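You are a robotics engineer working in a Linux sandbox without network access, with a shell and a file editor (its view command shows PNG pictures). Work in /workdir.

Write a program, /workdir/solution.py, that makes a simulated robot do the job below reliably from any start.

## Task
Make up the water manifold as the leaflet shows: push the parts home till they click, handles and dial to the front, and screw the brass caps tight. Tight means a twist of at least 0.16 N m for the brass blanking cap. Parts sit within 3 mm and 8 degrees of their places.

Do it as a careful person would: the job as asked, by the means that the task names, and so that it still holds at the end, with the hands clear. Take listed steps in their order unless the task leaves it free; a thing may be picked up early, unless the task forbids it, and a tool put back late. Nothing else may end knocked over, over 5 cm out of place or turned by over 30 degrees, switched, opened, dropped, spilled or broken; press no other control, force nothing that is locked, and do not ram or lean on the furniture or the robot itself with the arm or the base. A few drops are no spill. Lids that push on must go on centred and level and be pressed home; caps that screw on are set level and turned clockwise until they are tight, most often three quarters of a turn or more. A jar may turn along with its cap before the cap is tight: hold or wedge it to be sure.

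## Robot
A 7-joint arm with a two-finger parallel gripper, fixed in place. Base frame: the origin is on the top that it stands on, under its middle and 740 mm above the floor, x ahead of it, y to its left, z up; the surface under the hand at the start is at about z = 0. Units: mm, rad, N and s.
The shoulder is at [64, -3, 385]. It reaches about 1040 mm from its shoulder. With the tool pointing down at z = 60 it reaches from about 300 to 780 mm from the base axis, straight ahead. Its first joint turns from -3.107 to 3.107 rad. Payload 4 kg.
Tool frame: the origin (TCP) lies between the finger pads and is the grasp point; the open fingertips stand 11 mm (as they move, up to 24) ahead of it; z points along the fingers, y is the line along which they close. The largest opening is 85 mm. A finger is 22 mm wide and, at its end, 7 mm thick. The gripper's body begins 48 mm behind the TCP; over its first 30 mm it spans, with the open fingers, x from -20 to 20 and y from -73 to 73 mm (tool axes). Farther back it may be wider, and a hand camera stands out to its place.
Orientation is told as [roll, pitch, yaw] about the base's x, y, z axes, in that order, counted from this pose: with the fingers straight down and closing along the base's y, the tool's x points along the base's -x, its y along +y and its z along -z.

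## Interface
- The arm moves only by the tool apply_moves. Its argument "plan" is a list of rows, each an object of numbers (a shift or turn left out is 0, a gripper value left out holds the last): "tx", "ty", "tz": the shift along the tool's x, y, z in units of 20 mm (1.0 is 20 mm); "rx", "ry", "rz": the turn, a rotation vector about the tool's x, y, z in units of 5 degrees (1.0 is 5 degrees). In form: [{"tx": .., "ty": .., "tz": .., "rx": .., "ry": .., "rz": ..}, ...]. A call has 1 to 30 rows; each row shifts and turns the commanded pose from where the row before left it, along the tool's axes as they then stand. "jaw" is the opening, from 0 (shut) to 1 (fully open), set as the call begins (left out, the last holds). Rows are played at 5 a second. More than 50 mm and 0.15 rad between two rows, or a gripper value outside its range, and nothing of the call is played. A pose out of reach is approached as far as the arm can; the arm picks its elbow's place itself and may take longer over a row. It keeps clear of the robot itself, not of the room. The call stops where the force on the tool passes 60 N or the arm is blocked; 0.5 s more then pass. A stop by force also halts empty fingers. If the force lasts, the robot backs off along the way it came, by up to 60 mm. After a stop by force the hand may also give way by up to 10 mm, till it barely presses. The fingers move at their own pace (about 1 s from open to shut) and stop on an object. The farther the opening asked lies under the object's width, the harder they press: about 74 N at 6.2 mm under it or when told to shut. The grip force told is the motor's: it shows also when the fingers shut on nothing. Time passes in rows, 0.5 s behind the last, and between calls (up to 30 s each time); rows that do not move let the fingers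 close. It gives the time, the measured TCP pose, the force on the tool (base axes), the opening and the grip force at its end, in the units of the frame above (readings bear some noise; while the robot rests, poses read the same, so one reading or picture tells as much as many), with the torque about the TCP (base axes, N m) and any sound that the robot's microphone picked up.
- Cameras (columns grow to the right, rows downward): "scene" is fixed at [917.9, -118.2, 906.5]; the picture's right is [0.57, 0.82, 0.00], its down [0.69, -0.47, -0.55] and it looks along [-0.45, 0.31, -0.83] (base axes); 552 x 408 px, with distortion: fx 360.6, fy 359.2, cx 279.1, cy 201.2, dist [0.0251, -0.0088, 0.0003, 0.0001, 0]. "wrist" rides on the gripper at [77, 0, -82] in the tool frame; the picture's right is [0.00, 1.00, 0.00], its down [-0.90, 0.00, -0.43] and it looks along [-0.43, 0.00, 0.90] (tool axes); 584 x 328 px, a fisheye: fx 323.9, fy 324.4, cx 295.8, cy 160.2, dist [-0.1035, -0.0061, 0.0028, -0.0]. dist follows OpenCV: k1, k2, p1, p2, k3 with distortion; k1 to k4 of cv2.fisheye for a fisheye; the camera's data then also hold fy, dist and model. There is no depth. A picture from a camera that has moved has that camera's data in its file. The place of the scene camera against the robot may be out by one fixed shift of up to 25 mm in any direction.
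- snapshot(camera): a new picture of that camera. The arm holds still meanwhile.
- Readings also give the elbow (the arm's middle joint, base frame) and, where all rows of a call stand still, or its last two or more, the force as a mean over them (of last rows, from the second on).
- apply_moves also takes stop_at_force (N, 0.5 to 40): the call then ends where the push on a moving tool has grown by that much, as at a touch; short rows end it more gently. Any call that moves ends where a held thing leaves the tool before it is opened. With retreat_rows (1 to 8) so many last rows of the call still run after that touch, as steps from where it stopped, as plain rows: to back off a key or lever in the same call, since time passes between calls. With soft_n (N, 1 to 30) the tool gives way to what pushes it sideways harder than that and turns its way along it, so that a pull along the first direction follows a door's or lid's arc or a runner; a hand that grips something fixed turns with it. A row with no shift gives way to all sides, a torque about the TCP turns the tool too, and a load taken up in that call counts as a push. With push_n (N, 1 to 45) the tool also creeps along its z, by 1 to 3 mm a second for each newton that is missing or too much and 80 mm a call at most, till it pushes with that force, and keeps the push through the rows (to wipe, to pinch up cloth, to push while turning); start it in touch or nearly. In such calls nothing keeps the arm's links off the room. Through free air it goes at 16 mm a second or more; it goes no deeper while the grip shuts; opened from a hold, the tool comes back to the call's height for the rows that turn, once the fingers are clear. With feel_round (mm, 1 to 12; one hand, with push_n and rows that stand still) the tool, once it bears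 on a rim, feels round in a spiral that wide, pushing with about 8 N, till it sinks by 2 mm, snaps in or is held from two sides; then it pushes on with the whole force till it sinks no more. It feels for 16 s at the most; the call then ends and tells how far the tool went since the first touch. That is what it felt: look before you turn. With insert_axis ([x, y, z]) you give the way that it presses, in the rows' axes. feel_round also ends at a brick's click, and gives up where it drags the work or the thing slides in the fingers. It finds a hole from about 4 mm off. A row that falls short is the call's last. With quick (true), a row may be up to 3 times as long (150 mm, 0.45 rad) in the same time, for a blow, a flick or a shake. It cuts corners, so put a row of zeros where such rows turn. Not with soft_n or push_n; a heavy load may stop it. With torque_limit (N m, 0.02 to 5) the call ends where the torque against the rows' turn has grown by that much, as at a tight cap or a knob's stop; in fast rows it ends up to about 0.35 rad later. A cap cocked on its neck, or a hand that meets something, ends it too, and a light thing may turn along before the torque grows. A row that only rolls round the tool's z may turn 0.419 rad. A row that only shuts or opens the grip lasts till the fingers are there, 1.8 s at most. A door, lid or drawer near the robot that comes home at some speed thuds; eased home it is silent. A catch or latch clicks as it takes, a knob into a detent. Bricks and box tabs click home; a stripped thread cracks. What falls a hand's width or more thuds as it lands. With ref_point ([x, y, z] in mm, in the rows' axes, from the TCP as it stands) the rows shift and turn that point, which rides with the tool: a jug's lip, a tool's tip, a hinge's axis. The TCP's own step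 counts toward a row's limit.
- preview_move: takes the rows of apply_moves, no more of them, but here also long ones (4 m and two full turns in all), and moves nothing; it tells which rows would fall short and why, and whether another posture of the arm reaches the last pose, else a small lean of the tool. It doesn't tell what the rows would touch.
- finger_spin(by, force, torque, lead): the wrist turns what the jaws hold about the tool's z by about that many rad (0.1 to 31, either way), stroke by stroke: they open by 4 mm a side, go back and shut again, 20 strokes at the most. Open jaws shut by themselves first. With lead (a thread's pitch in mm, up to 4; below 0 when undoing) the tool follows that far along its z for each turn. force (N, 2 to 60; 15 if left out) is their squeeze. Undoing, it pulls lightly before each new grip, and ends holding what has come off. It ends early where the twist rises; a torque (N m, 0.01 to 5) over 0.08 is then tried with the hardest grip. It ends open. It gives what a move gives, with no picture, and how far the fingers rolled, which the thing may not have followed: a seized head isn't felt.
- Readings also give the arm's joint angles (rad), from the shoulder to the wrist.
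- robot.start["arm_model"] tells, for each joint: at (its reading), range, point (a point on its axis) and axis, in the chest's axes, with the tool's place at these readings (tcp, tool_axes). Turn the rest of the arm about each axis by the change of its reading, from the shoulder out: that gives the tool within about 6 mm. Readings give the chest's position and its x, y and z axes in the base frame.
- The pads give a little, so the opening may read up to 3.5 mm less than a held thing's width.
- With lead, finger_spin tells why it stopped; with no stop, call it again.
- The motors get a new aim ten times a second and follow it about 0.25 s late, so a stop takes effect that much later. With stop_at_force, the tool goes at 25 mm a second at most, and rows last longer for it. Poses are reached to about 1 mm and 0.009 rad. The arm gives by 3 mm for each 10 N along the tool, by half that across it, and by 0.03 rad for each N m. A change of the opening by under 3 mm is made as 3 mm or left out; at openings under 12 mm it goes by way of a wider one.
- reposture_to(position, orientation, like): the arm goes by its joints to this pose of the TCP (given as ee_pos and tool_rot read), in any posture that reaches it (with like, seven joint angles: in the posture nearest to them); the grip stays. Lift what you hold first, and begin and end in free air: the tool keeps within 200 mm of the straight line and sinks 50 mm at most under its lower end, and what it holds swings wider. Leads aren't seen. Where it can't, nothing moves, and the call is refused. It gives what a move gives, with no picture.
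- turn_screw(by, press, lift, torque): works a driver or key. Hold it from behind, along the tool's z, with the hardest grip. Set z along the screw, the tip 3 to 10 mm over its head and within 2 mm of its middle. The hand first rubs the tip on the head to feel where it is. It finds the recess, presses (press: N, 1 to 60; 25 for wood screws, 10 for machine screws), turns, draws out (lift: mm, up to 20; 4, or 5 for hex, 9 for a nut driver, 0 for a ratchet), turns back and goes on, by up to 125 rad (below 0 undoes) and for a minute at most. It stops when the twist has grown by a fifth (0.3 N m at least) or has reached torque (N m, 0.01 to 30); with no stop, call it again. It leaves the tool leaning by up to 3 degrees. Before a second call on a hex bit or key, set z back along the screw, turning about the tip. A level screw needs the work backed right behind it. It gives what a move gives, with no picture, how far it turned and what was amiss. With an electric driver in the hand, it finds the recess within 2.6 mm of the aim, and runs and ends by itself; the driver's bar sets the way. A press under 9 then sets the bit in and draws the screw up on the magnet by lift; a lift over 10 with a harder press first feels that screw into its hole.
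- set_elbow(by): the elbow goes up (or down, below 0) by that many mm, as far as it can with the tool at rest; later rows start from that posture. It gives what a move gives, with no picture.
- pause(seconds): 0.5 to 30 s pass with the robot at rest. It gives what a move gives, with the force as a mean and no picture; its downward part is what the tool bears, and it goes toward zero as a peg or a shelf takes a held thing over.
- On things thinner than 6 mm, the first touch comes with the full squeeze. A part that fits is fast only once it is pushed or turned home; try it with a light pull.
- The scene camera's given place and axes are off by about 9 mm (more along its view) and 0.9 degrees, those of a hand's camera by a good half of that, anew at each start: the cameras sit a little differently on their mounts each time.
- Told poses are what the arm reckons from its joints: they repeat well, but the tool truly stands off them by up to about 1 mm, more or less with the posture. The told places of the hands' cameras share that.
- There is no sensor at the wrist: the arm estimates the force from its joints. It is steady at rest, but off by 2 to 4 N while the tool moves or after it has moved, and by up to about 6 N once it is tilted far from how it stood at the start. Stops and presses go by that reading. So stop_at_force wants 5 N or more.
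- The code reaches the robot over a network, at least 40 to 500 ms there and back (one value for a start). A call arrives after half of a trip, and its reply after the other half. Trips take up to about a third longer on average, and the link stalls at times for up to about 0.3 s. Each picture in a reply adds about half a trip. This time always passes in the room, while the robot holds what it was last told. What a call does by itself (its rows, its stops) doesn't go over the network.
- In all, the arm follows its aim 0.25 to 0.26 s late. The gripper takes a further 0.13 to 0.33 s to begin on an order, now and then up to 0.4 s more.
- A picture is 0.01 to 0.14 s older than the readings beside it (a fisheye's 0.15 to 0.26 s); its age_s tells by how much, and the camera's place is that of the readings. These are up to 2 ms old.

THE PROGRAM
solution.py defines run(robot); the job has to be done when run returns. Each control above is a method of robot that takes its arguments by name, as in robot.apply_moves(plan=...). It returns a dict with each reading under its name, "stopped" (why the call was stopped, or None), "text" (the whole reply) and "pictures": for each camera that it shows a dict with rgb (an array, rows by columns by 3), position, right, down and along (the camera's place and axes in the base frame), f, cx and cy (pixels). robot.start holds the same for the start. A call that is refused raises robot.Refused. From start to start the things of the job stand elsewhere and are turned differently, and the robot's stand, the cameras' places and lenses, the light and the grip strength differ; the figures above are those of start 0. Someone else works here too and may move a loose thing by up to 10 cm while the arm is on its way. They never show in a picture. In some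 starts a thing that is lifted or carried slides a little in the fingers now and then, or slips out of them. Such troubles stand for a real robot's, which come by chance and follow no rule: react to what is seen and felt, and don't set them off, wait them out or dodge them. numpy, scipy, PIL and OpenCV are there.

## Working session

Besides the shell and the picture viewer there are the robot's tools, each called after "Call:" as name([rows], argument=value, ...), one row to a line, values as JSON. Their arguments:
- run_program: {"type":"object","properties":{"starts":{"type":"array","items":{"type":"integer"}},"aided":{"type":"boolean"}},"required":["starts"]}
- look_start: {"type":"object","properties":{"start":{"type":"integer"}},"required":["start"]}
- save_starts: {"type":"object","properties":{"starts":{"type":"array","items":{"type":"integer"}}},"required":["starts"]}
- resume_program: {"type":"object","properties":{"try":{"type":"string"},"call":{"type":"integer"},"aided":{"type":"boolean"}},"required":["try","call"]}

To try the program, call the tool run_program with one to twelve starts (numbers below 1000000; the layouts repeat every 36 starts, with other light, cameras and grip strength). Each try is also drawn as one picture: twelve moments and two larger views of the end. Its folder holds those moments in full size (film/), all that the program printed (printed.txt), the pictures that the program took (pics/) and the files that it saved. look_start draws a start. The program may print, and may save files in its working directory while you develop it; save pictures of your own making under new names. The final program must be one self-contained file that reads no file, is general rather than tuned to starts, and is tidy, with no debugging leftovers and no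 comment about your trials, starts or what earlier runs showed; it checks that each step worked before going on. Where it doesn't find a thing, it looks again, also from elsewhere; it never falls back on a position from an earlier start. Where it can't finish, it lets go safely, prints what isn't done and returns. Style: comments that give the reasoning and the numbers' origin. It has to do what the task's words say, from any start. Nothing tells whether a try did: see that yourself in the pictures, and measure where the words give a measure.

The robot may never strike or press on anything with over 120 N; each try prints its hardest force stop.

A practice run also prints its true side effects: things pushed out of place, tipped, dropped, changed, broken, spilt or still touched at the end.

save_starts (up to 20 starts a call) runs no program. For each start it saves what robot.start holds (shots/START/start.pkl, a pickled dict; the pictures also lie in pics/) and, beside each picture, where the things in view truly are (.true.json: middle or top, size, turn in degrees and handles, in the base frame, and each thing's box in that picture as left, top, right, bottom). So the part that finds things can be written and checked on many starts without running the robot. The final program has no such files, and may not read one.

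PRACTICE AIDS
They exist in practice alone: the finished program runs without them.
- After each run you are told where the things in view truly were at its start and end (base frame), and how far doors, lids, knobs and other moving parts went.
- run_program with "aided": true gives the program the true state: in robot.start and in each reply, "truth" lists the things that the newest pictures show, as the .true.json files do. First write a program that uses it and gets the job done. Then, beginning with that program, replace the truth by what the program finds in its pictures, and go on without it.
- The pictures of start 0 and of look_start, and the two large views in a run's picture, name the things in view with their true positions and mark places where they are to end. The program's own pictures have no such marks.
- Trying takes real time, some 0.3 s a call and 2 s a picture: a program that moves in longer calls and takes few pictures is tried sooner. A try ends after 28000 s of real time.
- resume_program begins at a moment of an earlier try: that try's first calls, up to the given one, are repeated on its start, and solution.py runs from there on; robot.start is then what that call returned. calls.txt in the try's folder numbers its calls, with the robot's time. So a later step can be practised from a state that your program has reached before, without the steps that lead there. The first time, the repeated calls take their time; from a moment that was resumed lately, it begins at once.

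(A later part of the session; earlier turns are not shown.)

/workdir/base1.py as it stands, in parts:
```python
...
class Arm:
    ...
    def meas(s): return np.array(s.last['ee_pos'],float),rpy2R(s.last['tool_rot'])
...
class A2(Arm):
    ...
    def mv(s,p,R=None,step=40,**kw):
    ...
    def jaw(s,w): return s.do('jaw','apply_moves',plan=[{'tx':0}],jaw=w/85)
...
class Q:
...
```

Call:
resume_program(try="runs/014_start36", call=196, aided=true)

```text
start 36: the program ran to its end; ended at 380 s after 4 calls; force stops 0; side effects: wm cap0 is still touched; picture: runs/015_start36/film.png
truly, at the start (base frame, mm): long copper pipe middle [80.0, 298.0, 54.0], turned 0.0 degrees; short copper pipe middle [224.0, 298.0, 39.0], turned 0.0 degrees; long copper pipe middle [128.0, 298.0, 54.0], turned 0.0 degrees; short copper pipe middle [176.0, 298.0, 39.0], turned 0.0 degrees; blue service valve middle [865.0, 140.0, 14.0], turned 128.0 degrees; red service valve middle [595.0, 397.0, 14.0], turned 78.0 degrees; green service valve middle [640.0, 94.0, 14.0], turned 176.0 degrees; brass blanking cap middle [621.0, 214.0, 9.0], turned 72.0 degrees; brass blanking cap middle [715.0, 202.0, 9.0], turned -107.0 degrees; brass blanking cap middle [736.0, 292.0, 9.0], turned -119.0 degrees; straight coupler middle [315.0, 359.0, 13.0], turned 130.0 degrees; test gauge middle [179.0, 182.0, 12.0], turned -95.0 degrees; manifold leaflet middle [322.0, 519.0, 133.0], turned -7.0 degrees
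truly, at the end (base frame, mm): long copper pipe middle [453.0, 213.0, 97.0], turned 0.0 degrees; long copper pipe middle [321.0, 213.0, 97.0], turned 0.0 degrees; short copper pipe middle [519.0, 213.0, 82.0], turned 1.0 degrees; blue service valve middle [865.0, 140.0, 14.0], turned 128.0 degrees; red service valve middle [386.0, 207.0, 123.0], turned -8.0 degrees; green service valve middle [454.0, 206.0, 153.0], turned 7.0 degrees; brass blanking cap middle [387.0, 213.0, 159.0], turned -169.0 degrees; brass blanking cap middle [715.0, 202.0, 9.0], turned -107.0 degrees; brass blanking cap middle [736.0, 292.0, 9.0], turned -119.0 degrees; straight coupler middle [315.0, 359.0, 13.0], turned 130.0 degrees; test gauge middle [179.0, 182.0, 12.0], turned -95.0 degrees; manifold leaflet middle [318.0, 545.0, 133.0], turned -1.0 degrees
spin [387.6, 213.1, 179.3] -2.298 F [0.3, 0.9, -0.3] Tz 0.19 w 47.2 {'fingers rolled': 2.496, 'strokes': 2}
    371.2 0.447 [('red', 123.0, 5.0, 0), ('bra', 160.0, -59.0, 0)]
STOP 379.3 it has come off its thread and is still held pop 31.2
spin [387.1, 212.9, 178.6] 2.072 F [1.2, 1.4, -0.2] Tz 0.23 w 31.2 {'stopped': 'it has come off its thread and is still held', 'heard': 'pop', 'fingers rolled': 1.902, 'strokes': 2}
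    379.3 -1.049 [('red', 123.0, -8.0, 0), ('bra', 159.0, -169.0, 0)]
```

```bash
cd /workdir && cat base1.py > solution.py; cat >> solution.py <<'E'
def run(robot):
    a=A2(robot)
    def tr(x): return [(t['name'][:3],t['centre'],t['yaw'],t['tilt']) for t in robot.snapshot(camera='wrist')['truth'] if abs(t['centre'][0]-x)<20 and abs(t['centre'][1]-213)<20]
    def log(tag,n,f,key):
        L=[]
        for i in range(n):
            with Q(): r=f()
            L.append(key(r)+('*'+r['heard'] if r.get('heard') else ''))
            if r.get('heard'): break
        print(tag,' '.join(L))
    a.p,a.R=a.meas()
    with Q():
        R=a.R@Rot.from_rotvec([0,0,-0.1]).as_matrix()
        a.mv([453.4,206.7,260],R); a.mv([453.4,206.7,171]); a.jaw(0)
    print(tr(453))
    log('twist',30,lambda:a.mv(a.p,a.R@Rot.from_rotvec([0,0,0.005]).as_matrix()),lambda r:'%.3f/%.2f'%(r['tool_rot'][2],r['torque'][2]))
    print(tr(453))
    log('twist',8,lambda:a.mv(a.p,a.R@Rot.from_rotvec([0,0,0.02]).as_matrix()),lambda r:'%.3f/%.2f'%(r['tool_rot'][2],r['torque'][2]))
    print(tr(453))
    log('pull',8,lambda:a.mv(a.p+Z*1.5),lambda r:'%.1f/%.1f'%(r['ee_pos'][2],r['ft_force'][2]))
    print(tr(453))
    with Q(): a.jaw(60); a.mv([453.4,206.7,260]); a.mv([518.6,213.2,260]); a.jaw(35); a.mv([518.6,213.2,115]); a.jaw(0)
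    log('pull',16,lambda:a.mv(a.p+Z*1.0),lambda r:'%.1f/%.1f'%(r['ee_pos'][2],r['ft_force'][2]))
    with Q(): a.jaw(35); a.mv([518.6,213.2,260]); a.mv([320.7,213.2,260]); a.mv([320.7,213.2,150]); a.jaw(0)
    log('side',14,lambda:a.mv(a.p+np.array([0,0.5,0])),lambda r:'%.1f/%.1f'%(r['ee_pos'][1],r['ft_force'][1]))
    print(tr(320))
E
```

```text
(no output)
```

Call:
resume_program(try="runs/013_start36", call=186, aided=true)

```text
start 36: the program ran to its end; ended at 423 s after 80 calls; force stops 0; side effects: wm pipe2 is still touched; picture: runs/016_start36/film.png
truly, at the start (base frame, mm): long copper pipe middle [80.0, 298.0, 54.0], turned 0.0 degrees; short copper pipe middle [224.0, 298.0, 39.0], turned 0.0 degrees; long copper pipe middle [128.0, 298.0, 54.0], turned 0.0 degrees; short copper pipe middle [176.0, 298.0, 39.0], turned 0.0 degrees; blue service valve middle [865.0, 140.0, 14.0], turned 128.0 degrees; red service valve middle [595.0, 397.0, 14.0], turned 78.0 degrees; green service valve middle [640.0, 94.0, 14.0], turned 176.0 degrees; brass blanking cap middle [621.0, 214.0, 9.0], turned 72.0 degrees; brass blanking cap middle [715.0, 202.0, 9.0], turned -107.0 degrees; brass blanking cap middle [736.0, 292.0, 9.0], turned -119.0 degrees; straight coupler middle [315.0, 359.0, 13.0], turned 130.0 degrees; test gauge middle [179.0, 182.0, 12.0], turned -95.0 degrees; manifold leaflet middle [322.0, 519.0, 133.0], turned -7.0 degrees
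truly, at the end (base frame, mm): long copper pipe middle [453.0, 213.0, 97.0], turned 0.0 degrees; long copper pipe middle [321.0, 213.0, 97.0], turned 0.0 degrees; short copper pipe middle [519.0, 213.0, 83.0], turned 6.0 degrees; blue service valve middle [865.0, 140.0, 14.0], turned 128.0 degrees; red service valve middle [388.0, 206.0, 123.0], turned 5.0 degrees; green service valve middle [453.0, 206.0, 153.0], turned 3.0 degrees; brass blanking cap middle [621.0, 214.0, 9.0], turned 72.0 degrees; brass blanking cap middle [715.0, 202.0, 9.0], turned -107.0 degrees; brass blanking cap middle [736.0, 292.0, 9.0], turned -119.0 degrees; straight coupler middle [315.0, 359.0, 13.0], turned 130.0 degrees; test gauge middle [179.0, 182.0, 12.0], turned -95.0 degrees; manifold leaflet middle [318.0, 545.0, 133.0], turned -1.0 degrees
[('lon', [453.0, 213.0, 97.0], 0.0, 0), ('gre', [454.0, 206.0, 153.0], 7.0, 0)]
twist -3.040/0.31 -3.040/0.33 -3.040/0.60 -3.040/0.64 -3.040/0.84 -3.040/0.95 -3.040/1.19 -3.040/1.49 -3.040/1.53 -3.044/1.71 -3.044/1.74 -3.046/1.83 -3.052/1.91 -3.054/1.86 -3.058/1.98 -3.063/1.98 -3.070/1.78 -3.082/1.91 -3.082/1.87 -3.089/1.92 -3.089/1.90 -3.096/1.98 -3.101/1.98 -3.107/1.98 -3.112/1.98 -3.116/2.03 -3.121/2.00 -3.124/2.04 -3.128/2.03 -3.138/1.80
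[('lon', [453.0, 213.0, 97.0], 0.0, 0), ('gre', [454.0, 206.0, 153.0], 7.0, 0)]
twist 3.127/1.86 3.068/0.11*pop
[('lon', [453.0, 213.0, 97.0], 0.0, 0), ('gre', [453.0, 207.0, 153.0], 3.0, 1)]
pull 170.1/-5.0*snap
[('lon', [453.0, 213.0, 97.0], 0.0, 0), ('gre', [453.0, 206.0, 153.0], 3.0, 0)]
pull 114.9/-2.6 114.9/-5.6 114.9/-9.0 114.9/-11.7 114.9/-13.8 114.9/-15.7 114.9/-17.7 114.9/-19.4 114.9/-21.3 114.9/-23.1 114.9/-25.2 114.9/-27.4 114.9/-29.4 133.8/-0.5*pop
side 212.8/1.1 213.1/-2.6 213.1/-2.6 213.1/-2.5 213.1/-2.9 213.2/-5.4 213.2/-5.4 213.3/-7.2 213.3/-8.1 213.3/-7.9 213.3/-9.5 213.3/-9.6 213.3/-10.4 213.4/-12.0
[('lon', [321.0, 213.0, 97.0], 0.0, 0)]
```

```bash
cd /workdir && ls && cat base1.py && cat solution.py | tail -80
```

```text
base1.py
cam0.py
kin0.py
lib0.py
m0.npy
pics
runs
sheet.py
shots
solution.py
start0
t1.py
t2.py
t3.py
t4.py
t5.py
t6.py
tab.py
v
vis0.py
import numpy as np, cv2, pickle
from scipy.spatial.transform import Rotation as Rot
R0=np.diag([-1.,1.,-1.])
def rpy2R(r): return Rot.from_euler('xyz',r).as_matrix()@R0
def R2rpy(R): return Rot.from_matrix(R@R0).as_euler('xyz')
def unit(v): v=np.asarray(v,float); return v/np.linalg.norm(v)
CAM_P=np.array([77.,0,-82]); CAM_R=np.array([[0,1,0],[-0.9025,0,-0.4307],[-0.4307,0,0.9025]]).T
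class Arm:
    def __init__(s,robot):
        s.r=robot; s.last=robot.start; s.p,s.R=s.meas()
    def meas(s): return np.array(s.last['ee_pos'],float),rpy2R(s.last['tool_rot'])
    def rows(s,p,R,step=45,ang=0.14):
        p0,Ra=s.meas()
        rv=Rot.from_matrix(Ra.T@R).as_rotvec()
        n=int(max(1,np.ceil(np.linalg.norm(p-p0)/step),np.ceil(np.linalg.norm(rv)/ang)))
        out=[]
        for i in range(n):
            Ri=Ra@Rot.from_rotvec(rv*i/n).as_matrix()
            t=Ri.T@(p-p0)/n/20; r=np.degrees(rv/n)/5
            out.append(dict(tx=t[0],ty=t[1],tz=t[2],rx=r[0],ry=r[1],rz=r[2]))
        return [{k:float(v) for k,v in o.items()} for o in out]
    def move(s,p,R,step=45,**kw):
        rows=s.rows(np.array(p,float),R,step)
        for i in range(0,len(rows),30):
            s.last=s.r.apply_moves(plan=rows[i:i+30],**kw)
            if s.last['stopped']: print('STOP',s.last['stopped']); break
        return s.last
    def repo(s,p,R,**kw):
        s.last=s.r.reposture_to(position=[float(x) for x in p],orientation=[float(x) for x in R2rpy(R)],**kw); return s.last
    def look(s,eye,target,down):
        z=unit(np.array(target,float)-eye); y=unit(np.array(down,float)-z*np.dot(down,z)); x=np.cross(y,z)
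        R=np.c_[x,y,z]@CAM_R.T
        return np.array(eye,float)-R@CAM_P,R
class Kin:
    def __init__(s,start):
        m=start['arm_model']; C=np.array(start['chest axes'],float).T; c=np.array(start['chest position'],float)
        s.q0=np.array(m['at']); s.lim=np.array(m['range'])
        s.pt=np.array(m['point'])@C.T+c; s.ax=np.array(m['axis'])@C.T; s.ax/=np.linalg.norm(s.ax,axis=1)[:,None]
        s.tcp=C@np.array(m['tcp'])+c; U,_,V=np.linalg.svd(C@np.array(m['tool_axes']).T); s.Rt=U@V
        s.K=np.array([np.cross(np.eye(3),a) for a in s.ax])
    def fk(s,q):
        q=np.atleast_2d(q)-s.q0; n=len(q); R=np.tile(np.eye(3),(n,1,1)); t=np.zeros((n,3)); P=[];A=[]
        for i in range(7):
            P.append(R@s.pt[i]+t);A.append(R@s.ax[i])
            R=R@(np.eye(3)+np.sin(q[:,i])[:,None,None]*s.K[i]+(1-np.cos(q[:,i]))[:,None,None]*(s.K[i]@s.K[i]))
            t=P[-1]-R@s.pt[i]
        return R@s.tcp+t,R@s.Rt,np.stack(P,1),np.stack(A,1)
    def ik(s,p,R,q,it=60,pull=0.0):
        q=np.array(np.atleast_2d(q),float); lo=s.lim[:,0]+.03;hi=s.lim[:,1]-.03
        for k in range(it):
            pc,Rc,P,A=s.fk(q)
            e=np.c_[(p-pc)/300,Rot.from_matrix(R@Rc.transpose(0,2,1)).as_rotvec()]
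            J=np.concatenate([np.cross(A,pc[:,None]-P)/300,A],2).transpose(0,2,1)
            z=np.zeros_like(q); z[:,2]=-pull*q[:,2]*(k<it-10)
            d=z+(J.transpose(0,2,1)@np.linalg.solve(J@J.transpose(0,2,1)+1e-3*np.eye(6),(e[...,None]-J@z[...,None])))[...,0]
            d*=np.minimum(1,0.4/(np.abs(d).max(1)+1e-9))[:,None]
            q=np.clip(q+d,lo,hi)
        return q,np.linalg.norm(e,axis=1)
    def solve(s,p,R):
        az=np.arctan2(p[1],p[0]-60)
        seeds=np.array([[az,.6,0,1.6,a,.9,b] for a in(-1,0,1) for b in(-2,0,2)])
        q,e=s.ik(np.array(p,float),R,seeds,pull=.5)
        c=e*1000+np.abs(q[:,2])*2+np.abs(q[:,4])*.5+(q[:,5]<0)*3
        i=c.argmin(); return q[i],e[i]
def brief(tag,r):
    ex={k:v for k,v in r.items() if k not in('text','t','ee_pos','tool_rot','ft_force','torque','gripper_width','grasp_force','joint angles','elbow',"joints allow a turn about the tool's z of",'chest position','chest axes','truth','pictures','mean force') and v is not None}
    if r['stopped'] and 'as much as was asked' not in r['stopped']: import sys; print('STOP',r['t'],r['stopped'],r.get('heard'),r['gripper_width'],file=sys.__stdout__)
    print(tag,r['ee_pos'],r['tool_rot'][2],'F',r['ft_force'],'Tz',r['torque'][2],'w',r['gripper_width'],ex or '')
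Z=np.array([0,0,1.])
def rz(a): return Rot.from_rotvec(Z*a).as_matrix()
class A2(Arm):
    def __init__(s,robot):
        super().__init__(robot); s.k=Kin(robot.start) if 'arm_model' in robot.start else Kin(pickle.load(open('/workdir/shots/0/start.pkl','rb')))
    def do(s,tag,name,**kw):
        s.last=getattr(s.r,name)(**kw); brief(tag,s.last); return s.last
    def go(s,p,R):
        q,e=s.k.solve(p,R)
        try: r=s.repo(p,R,like=[float(x) for x in q])
        except s.r.Refused: r=s.repo(p,R)
        brief('go %.3f %s'%(e,q.round(2)),r); s.p,s.R=np.array(p,float),R
    def mv(s,p,R=None,step=40,**kw):
        R=s.R if R is None else R; p=np.array(p,float); p0,Ra=s.p,s.R
        rv=Rot.from_matrix(Ra.T@R).as_rotvec()
        n=int(max(1,np.ceil(np.linalg.norm(p-p0)/step),np.ceil(np.linalg.norm(rv)/.14))); out=[]
        for i in range(n):
            t=(Ra@Rot.from_rotvec(rv*i/n).as_matrix()).T@(p-p0)/n/20; r=np.degrees(rv/n)/5
            out.append(dict(zip('tx ty tz rx ry rz'.split(),map(float,[*t,*r]))))
        r=s.do('mv %s'%p.round(1),'apply_moves',plan=out,**kw); s.p,s.R=p,R
        if r['stopped'] or 'push_n' in kw: s.p,s.R=s.meas()
        return r
    def jaw(s,w): return s.do('jaw','apply_moves',plan=[{'tx':0}],jaw=w/85)
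    def snap(s,name=None):
        r=s.r.snapshot(camera='wrist')
        if name: print([(t['centre'],t['yaw'],t['tilt']) for t in r['truth'] if name in t['name']])
def frame(z,x):
    z=unit(z); x=unit(x-z*(z@x)); return np.c_[x,np.cross(z,x),z]
def qmv(a,p,R=None,**kw):
    import io,contextlib
    with contextlib.redirect_stdout(io.StringIO()): return a.mv(p,R,**kw)
class Q:
    def __enter__(s):
        import io,sys; s.o=sys.stdout; sys.stdout=io.StringIO()
    def __exit__(s,*e):
        import sys; sys.stdout=s.o
def press(a,lim=52,step=1.5):
    L=[]
    for i in range(30):
        r=qmv(a,a.p-Z*step); L.append('%.1f/%.0f%s'%(r['ee_pos'][2],r['ft_force'][2],'*' if r.get('heard') else ''))
        if r.get('heard') or r['ft_force'][2]>lim: break
    print('press',' '.join(L)); qmv(a,a.p+Z*r['ft_force'][2]*0.4); return r.get('heard')
def standup(a,c,yaw,place):
    ax=np.array([np.cos(np.radians(yaw+90)),np.sin(np.radians(yaw+90)),0]); b=np.cross(Z,ax)
    foot=np.array([*c,14.])-b*6.5-ax*34
    t=np.radians(50)
    z=-Z*np.cos(t)-ax*np.sin(t); R=frame(z,Z)
    g=foot+ax*40.5+b*6.5; g[2]=2+22.5*np.cos(t)+11*np.sin(t); g=g+ax*(g[2]-14)*np.tan(t)*0.7
    a.go(g-z*40+Z*220,R); a.jaw(60); a.mv(g-z*40); a.mv(g,step=15); a.jaw(0)
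    a.mv(g+Z*240)
    Rv=np.c_[b,np.cross(ax,b),ax]; Rin=R.T@Rv; pin=R.T@(foot-g)
    b=np.array([1.,0,0])
    Rn=np.c_[b,np.cross(Z,b),Z]@Rin.T
    pl=np.array([*place,0.])-Rn@pin
    a.go(pl+Z*220,Rn); a.mv(pl+Z*8); a.mv(pl-Z*3,step=2,stop_at_force=6); a.jaw(60); a.mv(a.p-Rn[:,2]*50); a.mv(a.p+Z*100)
    R=frame(-Z,np.cross(Z,b)); c=np.array([*place,0.])+b*6.5
    a.go(c+Z*150,R); a.mv(c+Z*52); a.jaw(0); a.mv(c+Z*240)
    hs=np.sign(R[:,1]@b); return frame(-Z,np.cross([0,-hs,0],-Z))
        super().__init__(robot); s.k=Kin(robot.start) if 'arm_model' in robot.start else Kin(pickle.load(open('/workdir/shots/0/start.pkl','rb')))
    def do(s,tag,name,**kw):
        s.last=getattr(s.r,name)(**kw); brief(tag,s.last); return s.last
    def go(s,p,R):
        q,e=s.k.solve(p,R)
        try: r=s.repo(p,R,like=[float(x) for x in q])
        except s.r.Refused: r=s.repo(p,R)
        brief('go %.3f %s'%(e,q.round(2)),r); s.p,s.R=np.array(p,float),R
    def mv(s,p,R=None,step=40,**kw):
        R=s.R if R is None else R; p=np.array(p,float); p0,Ra=s.p,s.R
        rv=Rot.from_matrix(Ra.T@R).as_rotvec()
        n=int(max(1,np.ceil(np.linalg.norm(p-p0)/step),np.ceil(np.linalg.norm(rv)/.14))); out=[]
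        for i in range(n):
            t=(Ra@Rot.from_rotvec(rv*i/n).as_matrix()).T@(p-p0)/n/20; r=np.degrees(rv/n)/5
            out.append(dict(zip('tx ty tz rx ry rz'.split(),map(float,[*t,*r]))))
        r=s.do('mv %s'%p.round(1),'apply_moves',plan=out,**kw); s.p,s.R=p,R
        if r['stopped'] or 'push_n' in kw: s.p,s.R=s.meas()
        return r
    def jaw(s,w): return s.do('jaw','apply_moves',plan=[{'tx':0}],jaw=w/85)
    def snap(s,name=None):
        r=s.r.snapshot(camera='wrist')
        if name: print([(t['centre'],t['yaw'],t['tilt']) for t in r['truth'] if name in t['name']])
def frame(z,x):
    z=unit(z); x=unit(x-z*(z@x)); return np.c_[x,np.cross(z,x),z]
def qmv(a,p,R=None,**kw):
    import io,contextlib
    with contextlib.redirect_stdout(io.StringIO()): return a.mv(p,R,**kw)
class Q:
    def __enter__(s):
        import io,sys; s.o=sys.stdout; sys.stdout=io.StringIO()
    def __exit__(s,*e):
        import sys; sys.stdout=s.o
def press(a,lim=52,step=1.5):
    L=[]
    for i in range(30):
        r=qmv(a,a.p-Z*step); L.append('%.1f/%.0f%s'%(r['ee_pos'][2],r['ft_force'][2],'*' if r.get('heard') else ''))
        if r.get('heard') or r['ft_force'][2]>lim: break
    print('press',' '.join(L)); qmv(a,a.p+Z*r['ft_force'][2]*0.4); return r.get('heard')
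def standup(a,c,yaw,place):
    ax=np.array([np.cos(np.radians(yaw+90)),np.sin(np.radians(yaw+90)),0]); b=np.cross(Z,ax)
    foot=np.array([*c,14.])-b*6.5-ax*34
    t=np.radians(50)
    z=-Z*np.cos(t)-ax*np.sin(t); R=frame(z,Z)
    g=foot+ax*40.5+b*6.5; g[2]=2+22.5*np.cos(t)+11*np.sin(t); g=g+ax*(g[2]-14)*np.tan(t)*0.7
    a.go(g-z*40+Z*220,R); a.jaw(60); a.mv(g-z*40); a.mv(g,step=15); a.jaw(0)
    a.mv(g+Z*240)
    Rv=np.c_[b,np.cross(ax,b),ax]; Rin=R.T@Rv; pin=R.T@(foot-g)
    b=np.array([1.,0,0])
    Rn=np.c_[b,np.cross(Z,b),Z]@Rin.T
    pl=np.array([*place,0.])-Rn@pin
    a.go(pl+Z*220,Rn); a.mv(pl+Z*8); a.mv(pl-Z*3,step=2,stop_at_force=6); a.jaw(60); a.mv(a.p-Rn[:,2]*50); a.mv(a.p+Z*100)
    R=frame(-Z,np.cross(Z,b)); c=np.array([*place,0.])+b*6.5
    a.go(c+Z*150,R); a.mv(c+Z*52); a.jaw(0); a.mv(c+Z*240)
    hs=np.sign(R[:,1]@b); return frame(-Z,np.cross([0,-hs,0],-Z))
def run(robot):
    a=A2(robot)
    def tr(x): return [(t['name'][:3],t['centre'],t['yaw'],t['tilt']) for t in robot.snapshot(camera='wrist')['truth'] if abs(t['centre'][0]-x)<20 and abs(t['centre'][1]-213)<20]
    def log(tag,n,f,key):
        L=[]
        for i in range(n):
            with Q(): r=f()
            L.append(key(r)+('*'+r['heard'] if r.get('heard') else ''))
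            if r.get('heard'): break
        print(tag,' '.join(L))
    a.p,a.R=a.meas()
    with Q():
        R=a.R@Rot.from_rotvec([0,0,-0.1]).as_matrix()
        a.mv([453.4,206.7,260],R); a.mv([453.4,206.7,171]); a.jaw(0)
    print(tr(453))
    log('twist',30,lambda:a.mv(a.p,a.R@Rot.from_rotvec([0,0,0.005]).as_matrix()),lambda r:'%.3f/%.2f'%(r['tool_rot'][2],r['torque'][2]))
    print(tr(453))
    log('twist',8,lambda:a.mv(a.p,a.R@Rot.from_rotvec([0,0,0.02]).as_matrix()),lambda r:'%.3f/%.2f'%(r['tool_rot'][2],r['torque'][2]))
    print(tr(453))
    log('pull',8,lambda:a.mv(a.p+Z*1.5),lambda r:'%.1f/%.1f'%(r['ee_pos'][2],r['ft_force'][2]))
    print(tr(453))
    with Q(): a.jaw(60); a.mv([453.4,206.7,260]); a.mv([518.6,213.2,260]); a.jaw(35); a.mv([518.6,213.2,115]); a.jaw(0)
    log('pull',16,lambda:a.mv(a.p+Z*1.0),lambda r:'%.1f/%.1f'%(r['ee_pos'][2],r['ft_force'][2]))
    with Q(): a.jaw(35); a.mv([518.6,213.2,260]); a.mv([320.7,213.2,260]); a.mv([320.7,213.2,150]); a.jaw(0)
    log('side',14,lambda:a.mv(a.p+np.array([0,0.5,0])),lambda r:'%.1f/%.1f'%(r['ee_pos'][1],r['ft_force'][1]))
    print(tr(320))
```

View /workdir/start0/pics/000_scene.png

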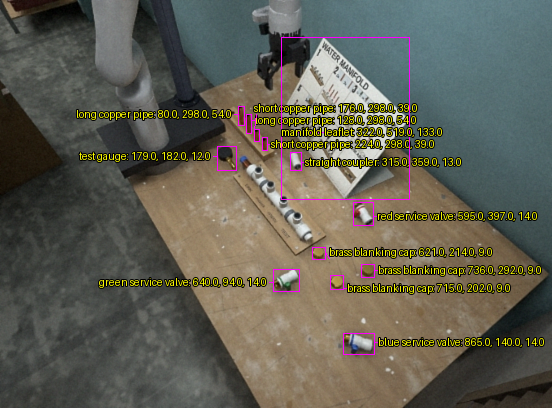

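```bash
cd /workdir && ls runs && tail -30 runs/014_start36/calls.txt | cut -c1-220 && tail -30 runs/014_start36/printed.txt | cut -c1-250; cat runs/015*/printed.txt | tail -30 | cut -c1-400
```

```text
002_start1
004_start0
005_start0
006_start0
007_start4
008_start0
009_start0
010_start0
011_start0
012_start0
013_start36
014_start36
015_start36
016_start36
200 366.5 s apply_moves
201 366.8 s snapshot
202 368.5 s apply_moves
203 368.9 s snapshot
204 370.6 s apply_moves
205 371.0 s snapshot
206 372.6 s apply_moves
207 373.1 s snapshot
208 374.7 s apply_moves
209 375.2 s snapshot
210 377.1 s apply_moves
211 377.4 s snapshot
212 379.1 s apply_moves
213 379.5 s snapshot
214 381.1 s apply_moves
215 381.6 s snapshot
216 383.3 s apply_moves
217 383.8 s snapshot
218 385.4 s apply_moves
219 385.8 s snapshot
220 387.5 s apply_moves
221 387.9 s snapshot
222 389.6 s apply_moves
223 390.0 s snapshot
224 391.6 s apply_moves
225 392.0 s snapshot
226 393.7 s apply_moves
227 394.1 s snapshot
228 395.8 s apply_moves
229 396.2 s snapshot
turn [387.2, 213.0, 179.7] -0.494 F [-0.3, -2.0, 8.3] Tz 0.18 w 31.2 
    2.164 [('red', 123.0, 5.0), ('bra', 160.0, 44.0)]
turn [387.3, 213.0, 179.6] -0.841 F [-1.5, 0.5, 7.4] Tz 0.2 w 31.2 
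    1.892 [('red', 123.0, 5.0), ('bra', 160.0, 24.0)]
turn [387.3, 213.5, 179.3] -1.192 F [-0.9, 1.1, 6.2] Tz 0.18 w 31.2 {'heard': 'pop'}
    1.614 [('red', 123.0, 1.0), ('bra', 160.0, 4.0)]
turn [387.6, 213.5, 179.2] -1.543 F [-0.4, 0.4, 6.7] Tz 0.21 w 31.2 
    1.337 [('red', 123.0, 0.0), ('bra', 160.0, -16.0)]
turn [387.5, 213.4, 179.1] -1.89 F [0.8, -0.7, 9.6] Tz 0.09 w 31.2 
    1.061 [('red', 123.0, -3.0), ('bra', 160.0, -36.0)]
turn [387.7, 213.3, 179.0] -2.243 F [-1.4, 0.0, 7.4] Tz 0.1 w 31.2 
    0.782 [('red', 123.0, -5.0), ('bra', 160.0, -56.0)]
turn [387.7, 213.3, 178.9] -2.587 F [-1.3, 1.7, 8.4] Tz 0.19 w 31.2 
    0.506 [('red', 123.0, -6.0), ('bra', 160.0, -76.0)]
turn [387.4, 213.3, 178.8] -2.941 F [1.3, -1.2, 8.8] Tz 0.19 w 31.2 
    0.216 [('red', 123.0, -9.0), ('bra', 160.0, -96.0)]
turn [387.8, 213.0, 178.6] 2.995 F [-1.2, -0.1, 9.1] Tz 0.18 w 31.2 
    -0.065 [('red', 123.0, -10.0), ('bra', 160.0, -116.0)]
turn [387.5, 212.9, 178.5] 2.648 F [-0.8, 0.8, 6.5] Tz 0.16 w 31.2 
    -0.351 [('red', 123.0, -14.0), ('bra', 160.0, -136.0)]
turn [387.6, 212.7, 178.4] 2.299 F [0.6, 0.2, 7.7] Tz 0.19 w 31.2 
    -0.641 [('red', 123.0, -16.0), ('bra', 159.0, -156.0)]
turn [387.5, 212.8, 178.3] 1.948 F [-1.5, -0.7, 7.2] Tz 0.23 w 31.2 
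    -0.937 [('red', 123.0, -20.0), ('bra', 159.0, -176.0)]
turn [387.3, 212.9, 178.2] 1.595 F [-1.0, -1.2, 6.7] Tz 0.09 w 31.2 
    -1.239 [('red', 123.0, -24.0), ('bra', 159.0, 164.0)]
turn [387.3, 213.0, 178.1] 1.25 F [-1.4, -1.2, 8.4] Tz 0.1 w 31.2 
    -1.539 [('red', 123.0, -25.0), ('bra', 159.0, 144.0)]
turn [387.7, 213.0, 178.2] 0.9 F [-0.9, 0.6, 8.4] Tz 0.1 w 31.2 
    -1.848 [('red', 123.0, -26.0), ('bra', 159.0, 124.0)]
spin [387.6, 213.1, 179.3] -2.298 F [0.3, 0.9, -0.3] Tz 0.19 w 47.2 {'fingers rolled': 2.496, 'strokes': 2}
    371.2 0.447 [('red', 123.0, 5.0, 0), ('bra', 160.0, -59.0, 0)]
STOP 379.3 it has come off its thread and is still held pop 31.2
spin [387.1, 212.9, 178.6] 2.072 F [1.2, 1.4, -0.2] Tz 0.23 w 31.2 {'stopped': 'it has come off its thread and is still held', 'heard': 'pop', 'fingers rolled': 1.902, 'strokes': 2}
    379.3 -1.049 [('red', 123.0, -8.0, 0), ('bra', 159.0, -169.0, 0)]
```

```bash
cd /workdir && cat vis0.py cam0.py; ls shots/0 shots/0/pics; cat shots/0/pics/*scene*.true.json | head -c 3000
```

```text
import numpy as np, cv2
from scipy.spatial.transform import Rotation as Rot
from scipy.optimize import least_squares
class View:
    def __init__(s,pic,mount=None):
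        s.rgb=np.asarray(pic['rgb']); s.h,s.w=s.rgb.shape[:2]
        s.p0=np.array(pic['position'],float)
        U,_,V=np.linalg.svd(np.array([pic['right'],pic['down'],pic['along']],float).T); s.R0=U@V
        s.f=np.array([pic['f'],pic.get('fy',pic['f'])]); s.c=np.array([pic['cx'],pic['cy']])
        s.k=np.array(pic['dist'],float); s.fish=pic['model']=='fisheye'
        s.set_mount(np.zeros(6) if mount is None else mount)
    def set_mount(s,m):
        s.p=s.p0+s.R0@m[:3]; s.R=s.R0@Rot.from_rotvec(m[3:6]).as_matrix()
    def _rad(s,t):
        k=s.k;t2=t*t
        return t*(1+t2*(k[0]+t2*(k[1]+t2*(k[2]+t2*k[3])))) if s.fish else t*(1+t2*(k[0]+t2*k[1]))
    def project(s,P):
        q=(np.asarray(P,float)-s.p)@s.R
        r=np.hypot(q[...,0],q[...,1])+1e-9; th=np.minimum(np.arctan2(r,q[...,2]),1.35)
        d=s._rad(th if s.fish else np.tan(np.minimum(th,1.1)))
        return q[...,:2]*(d/r)[...,None]*s.f+s.c
    def local(s,uv):
        x=(np.asarray(uv,float)-s.c)/s.f; d=np.hypot(x[...,0],x[...,1])+1e-9; t=d.copy()
        for _ in range(12): t=np.minimum(t+d-s._rad(t),1.35)
        th=t if s.fish else np.arctan(t)
        return np.concatenate([x*(np.sin(th)/d)[...,None],np.cos(th)[...,None]],-1)
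    def rays(s,uv): return s.local(uv)@s.R.T
    def on_plane(s,uv,z=0):
        d=s.rays(uv); return s.p+d*((z-s.p[2])/np.minimum(d[...,2],-1e-3))[...,None]
def handmask(v):
    m=np.ones((v.h,v.w),np.uint8)
    u,w=np.meshgrid(np.arange(v.w),np.arange(v.h))
    m[np.hypot((u-v.c[0])/v.f[0],(w-v.c[1])/v.f[1])>0.86]=0
    m[(w>185)&(np.abs(u-v.c[0])>85)]=0
    m[:2]=m[-2:]=0
    return m
def ortho(v,x0,y0,nx,ny,res,z=0,img=None):
    X,Y=np.meshgrid(x0+np.arange(nx)*res,y0+np.arange(ny)*res)
    m=v.project(np.dstack([X,Y,X*0+z])).astype('f')
    return cv2.remap(v.rgb if img is None else img,m[...,0],m[...,1],cv2.INTER_LINEAR),cv2.remap(handmask(v),m[...,0],m[...,1],cv2.INTER_NEAREST)
def matches(views,res=1.0,search=14,half=14):
    c=np.array([v.on_plane(v.c) for v in views]); lo=c.min(0)[:2]-350; n=((c.max(0)[:2]+350-lo)/res).astype(int)
    O=[]
    for v in views:
        g=np.log(v.rgb.astype('f').mean(2)+8)
        o,m=ortho(v,lo[0],lo[1],n[0],n[1],res,img=g)
        o=cv2.GaussianBlur(o,(0,0),1.0)-cv2.GaussianBlur(o,(0,0),6)
        m=cv2.erode(m,np.ones((2*half+9,2*half+9),np.uint8),borderValue=0)
        X,Y=np.meshgrid(lo[0]+np.arange(n[0])*res,lo[1]+np.arange(n[1])*res)
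        m[np.hypot(X-v.p[0],Y-v.p[1])>1.1*v.p[2]]=0
        m[:half+search+1]=0;m[-half-search-1:]=0;m[:,:half+search+1]=0;m[:,-half-search-1:]=0
        O.append((o,m))
    out=[]
    for i in range(len(views)):
        for j in range(i+1,len(views)):
            m=O[i][1]&O[j][1]
            if m.sum()<3000: continue
            pts=cv2.goodFeaturesToTrack(O[i][0],120,0.0005,18,mask=m,blockSize=15)
            if pts is None: continue
            for x,y in pts[:,0].astype(int):
                t=O[i][0][y-half:y+half+1,x-half:x+half+1]; k=half+search
                r=cv2.matchTemplate(O[j][0][y-k:y+k+1,x-k:x+k+1],t,cv2.TM_CCOEFF_NORMED)
                _,s,_,(a,b)=cv2.minMaxLoc(r)
                if s<0.8 or not(0<a<2*search and 0<b<2*search): continue
                H=np.array([[r[b,a+1]+r[b,a-1]-2*s,(r[b+1,a+1]+r[b-1,a-1]-r[b+1,a-1]-r[b-1,a+1])/4],[0,r[b+1,a]+r[b-1,a]-2*s]]);H[1,0]=H[0,1]
                if np.linalg.eigvalsh(H)[1]>-0.012: continue
                d=-np.linalg.solve(H,[(r[b,a+1]-r[b,a-1])/2,(r[b+1,a]-r[b-1,a])/2])
                P=np.array([*(lo+res*np.array([x,y])),0]); Q=P+np.array([*(res*(d+[a-search,b-search])),0])
                out.append((i,j,views[i].local(views[i].project(P)),views[j].local(views[j].project(Q))))
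    return out
def calibrate(views,M,m0=None,verbose=True):
    I=np.array([m[0] for m in M]);J=np.array([m[1] for m in M]);A=np.array([m[2] for m in M]);B=np.array([m[3] for m in M])
    R0=np.array([v.R0 for v in views]);p0=np.array([v.p0 for v in views])
    def hit(x,K,D):
        R=R0@Rot.from_rotvec(x[3:6]).as_matrix(); p=p0+R0@x[:3]
        d=np.einsum('nij,nj->ni',R[K],D); return p[K,:2]+d[:,:2]*((x[6]-p[K,2])/d[:,2])[:,None]
    def res(x): return np.r_[(hit(x,I,A)-hit(x,J,B)).ravel(),x[:3]/10,x[3:6]/0.02,x[6]/0.3]
    x=np.zeros(7)
    for sc in (3,1,0.5):
        x=least_squares(res,x,loss='cauchy',f_scale=sc,x_scale=[1,1,1,.003,.003,.003,1]).x
    e=np.linalg.norm(res(x)[:-7].reshape(-1,2),axis=1)
    if verbose: print('n',len(M),'inl',(e<1.5).sum(),'med',np.median(e[e<2]).round(2),np.round(x[:3],2),np.round(np.degrees(x[3:6]),2),x[6].round(2))
    return x[:6]
import numpy as np, cv2, pickle, json
def project(pic,P):
    P=np.asarray(P,float); R=np.array([pic['right'],pic['down'],pic['along']],float)
    q=(P-np.array(pic['position']))@R.T
    d=np.array(pic['dist'],float)
    if pic['model']=='fisheye':
        r=np.hypot(q[...,0],q[...,1])+1e-9; th=np.arctan2(r,q[...,2]); t2=th*th
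        s=th*(1+t2*(d[0]+t2*(d[1]+t2*(d[2]+t2*d[3]))))/r
        x=q[...,0]*s;y=q[...,1]*s
    else:
        a=q[...,0]/q[...,2];b=q[...,1]/q[...,2];r2=a*a+b*b
        k=1+r2*(d[0]+r2*(d[1]+r2*d[4]))
        x=a*k+2*d[2]*a*b+d[3]*(r2+2*a*a);y=b*k+d[2]*(r2+2*b*b)+2*d[3]*a*b
    return np.stack([pic['f']*x+pic['cx'],pic['fy']*y+pic['cy']],-1)
def load(s): return pickle.load(open(f'shots/{s}/start.pkl','rb'))
def truth(s):
    T={}
    for c in ('scene','wrist'):
        for t in json.load(open(f'shots/{s}/pics/000_{c}.true.json'))['things']:
            T[(t['name'],tuple(t['centre']))]=t
    return list(T.values())
def loadpic(path):
    d=json.load(open(path+'.json')); d['rgb']=cv2.imread(path+'.png')[:,:,::-1].copy(); return d
shots/0:
pics
start.pkl

shots/0/pics:
000_scene.json
000_scene.png
000_scene.true.json
000_wrist.json
000_wrist.png
000_wrist.true.json
{"time_s": 0.0, "things": [{"name": "long copper pipe", "centre": [80.0, 298.0, 54.0], "size": [15.0, 15.0, 96.0], "yaw": 0.0, "tilt": 0, "foot_top_z": [6.0, 102.0], "box": [238, 106, 244, 125]}, {"name": "short copper pipe", "centre": [224.0, 298.0, 39.0], "size": [15.0, 15.0, 66.0], "yaw": 0.0, "tilt": 0, "foot_top_z": [6.0, 72.0], "box": [262, 137, 267, 150]}, {"name": "long copper pipe", "centre": [128.0, 298.0, 54.0], "size": [15.0, 15.0, 96.0], "yaw": 0.0, "tilt": 0, "foot_top_z": [6.0, 102.0], "box": [246, 114, 251, 133]}, {"name": "short copper pipe", "centre": [176.0, 298.0, 39.0], "size": [15.0, 15.0, 66.0], "yaw": 0.0, "tilt": 0, "foot_top_z": [6.0, 72.0], "box": [254, 129, 259, 141]}, {"name": "blue service valve", "centre": [865.0, 140.0, 14.0], "size": [32.0, 40.0, 68.0], "yaw": 128.0, "tilt": 90, "foot_top_z": [-4.0, 33.0], "box": [343, 333, 374, 354]}, {"name": "red service valve", "centre": [595.0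, 397.0, 14.0], "size": [32.0, 40.0, 68.0], "yaw": 78.0, "tilt": 90, "foot_top_z": [-4.0, 33.0], "box": [353, 202, 373, 225]}, {"name": "green service valve", "centre": [640.0, 94.0, 14.0], "size": [32.0, 40.0, 68.0], "yaw": 176.0, "tilt": 90, "foot_top_z": [-4.0, 33.0], "box": [273, 269, 299, 291]}, {"name": "brass blanking cap", "centre": [621.0, 214.0, 9.0], "size": [32.0, 32.0, 18.0], "yaw": 72.0, "tilt": 0, "foot_top_z": [0.0, 18.0], "box": [312, 247, 325, 259]}, {"name": "brass blanking cap", "centre": [715.0, 202.0, 9.0], "size": [32.0, 32.0, 18.0], "yaw": -107.0, "tilt": 0, "foot_top_z": [0.0, 18.0], "box": [330, 275, 343, 289]}, {"name": "brass blanking cap", "centre": [736.0, 292.0, 9.0], "size": [32.0, 32.0, 18.0], "yaw": -119.0, "tilt": 0, "foot_top_z": [0.0, 18.0], "box": [361, 264, 374, 277]}, {"name": "straight coupler", "centre": [315.0, 359.0, 13.0], "size": [27.0, 27.0, 56.0], "yaw": 130.0, "tilt": 90, "foot_top_z": [0.0, 27.0], "box": [290, 152, 301, 170]}, {"name": "test gauge", "centre": [179.0, 182.0, 12.0], "size": [50.0, 24.0, 96.0], "yaw": -95.0, "tilt": 90, "foot_top_z": [0.0, 24.0], "box": [217, 146, 236, 170]}, {"name": "manifold leaflet", "centre": [322.0, 519.0, 133.0], "size": [420.0, 193.0, 265.0], "yaw": -7.0, "tilt": 0, "foot_top_z": [0.0, 265.0], "box": [281, 37, 409, 199]}]}
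```

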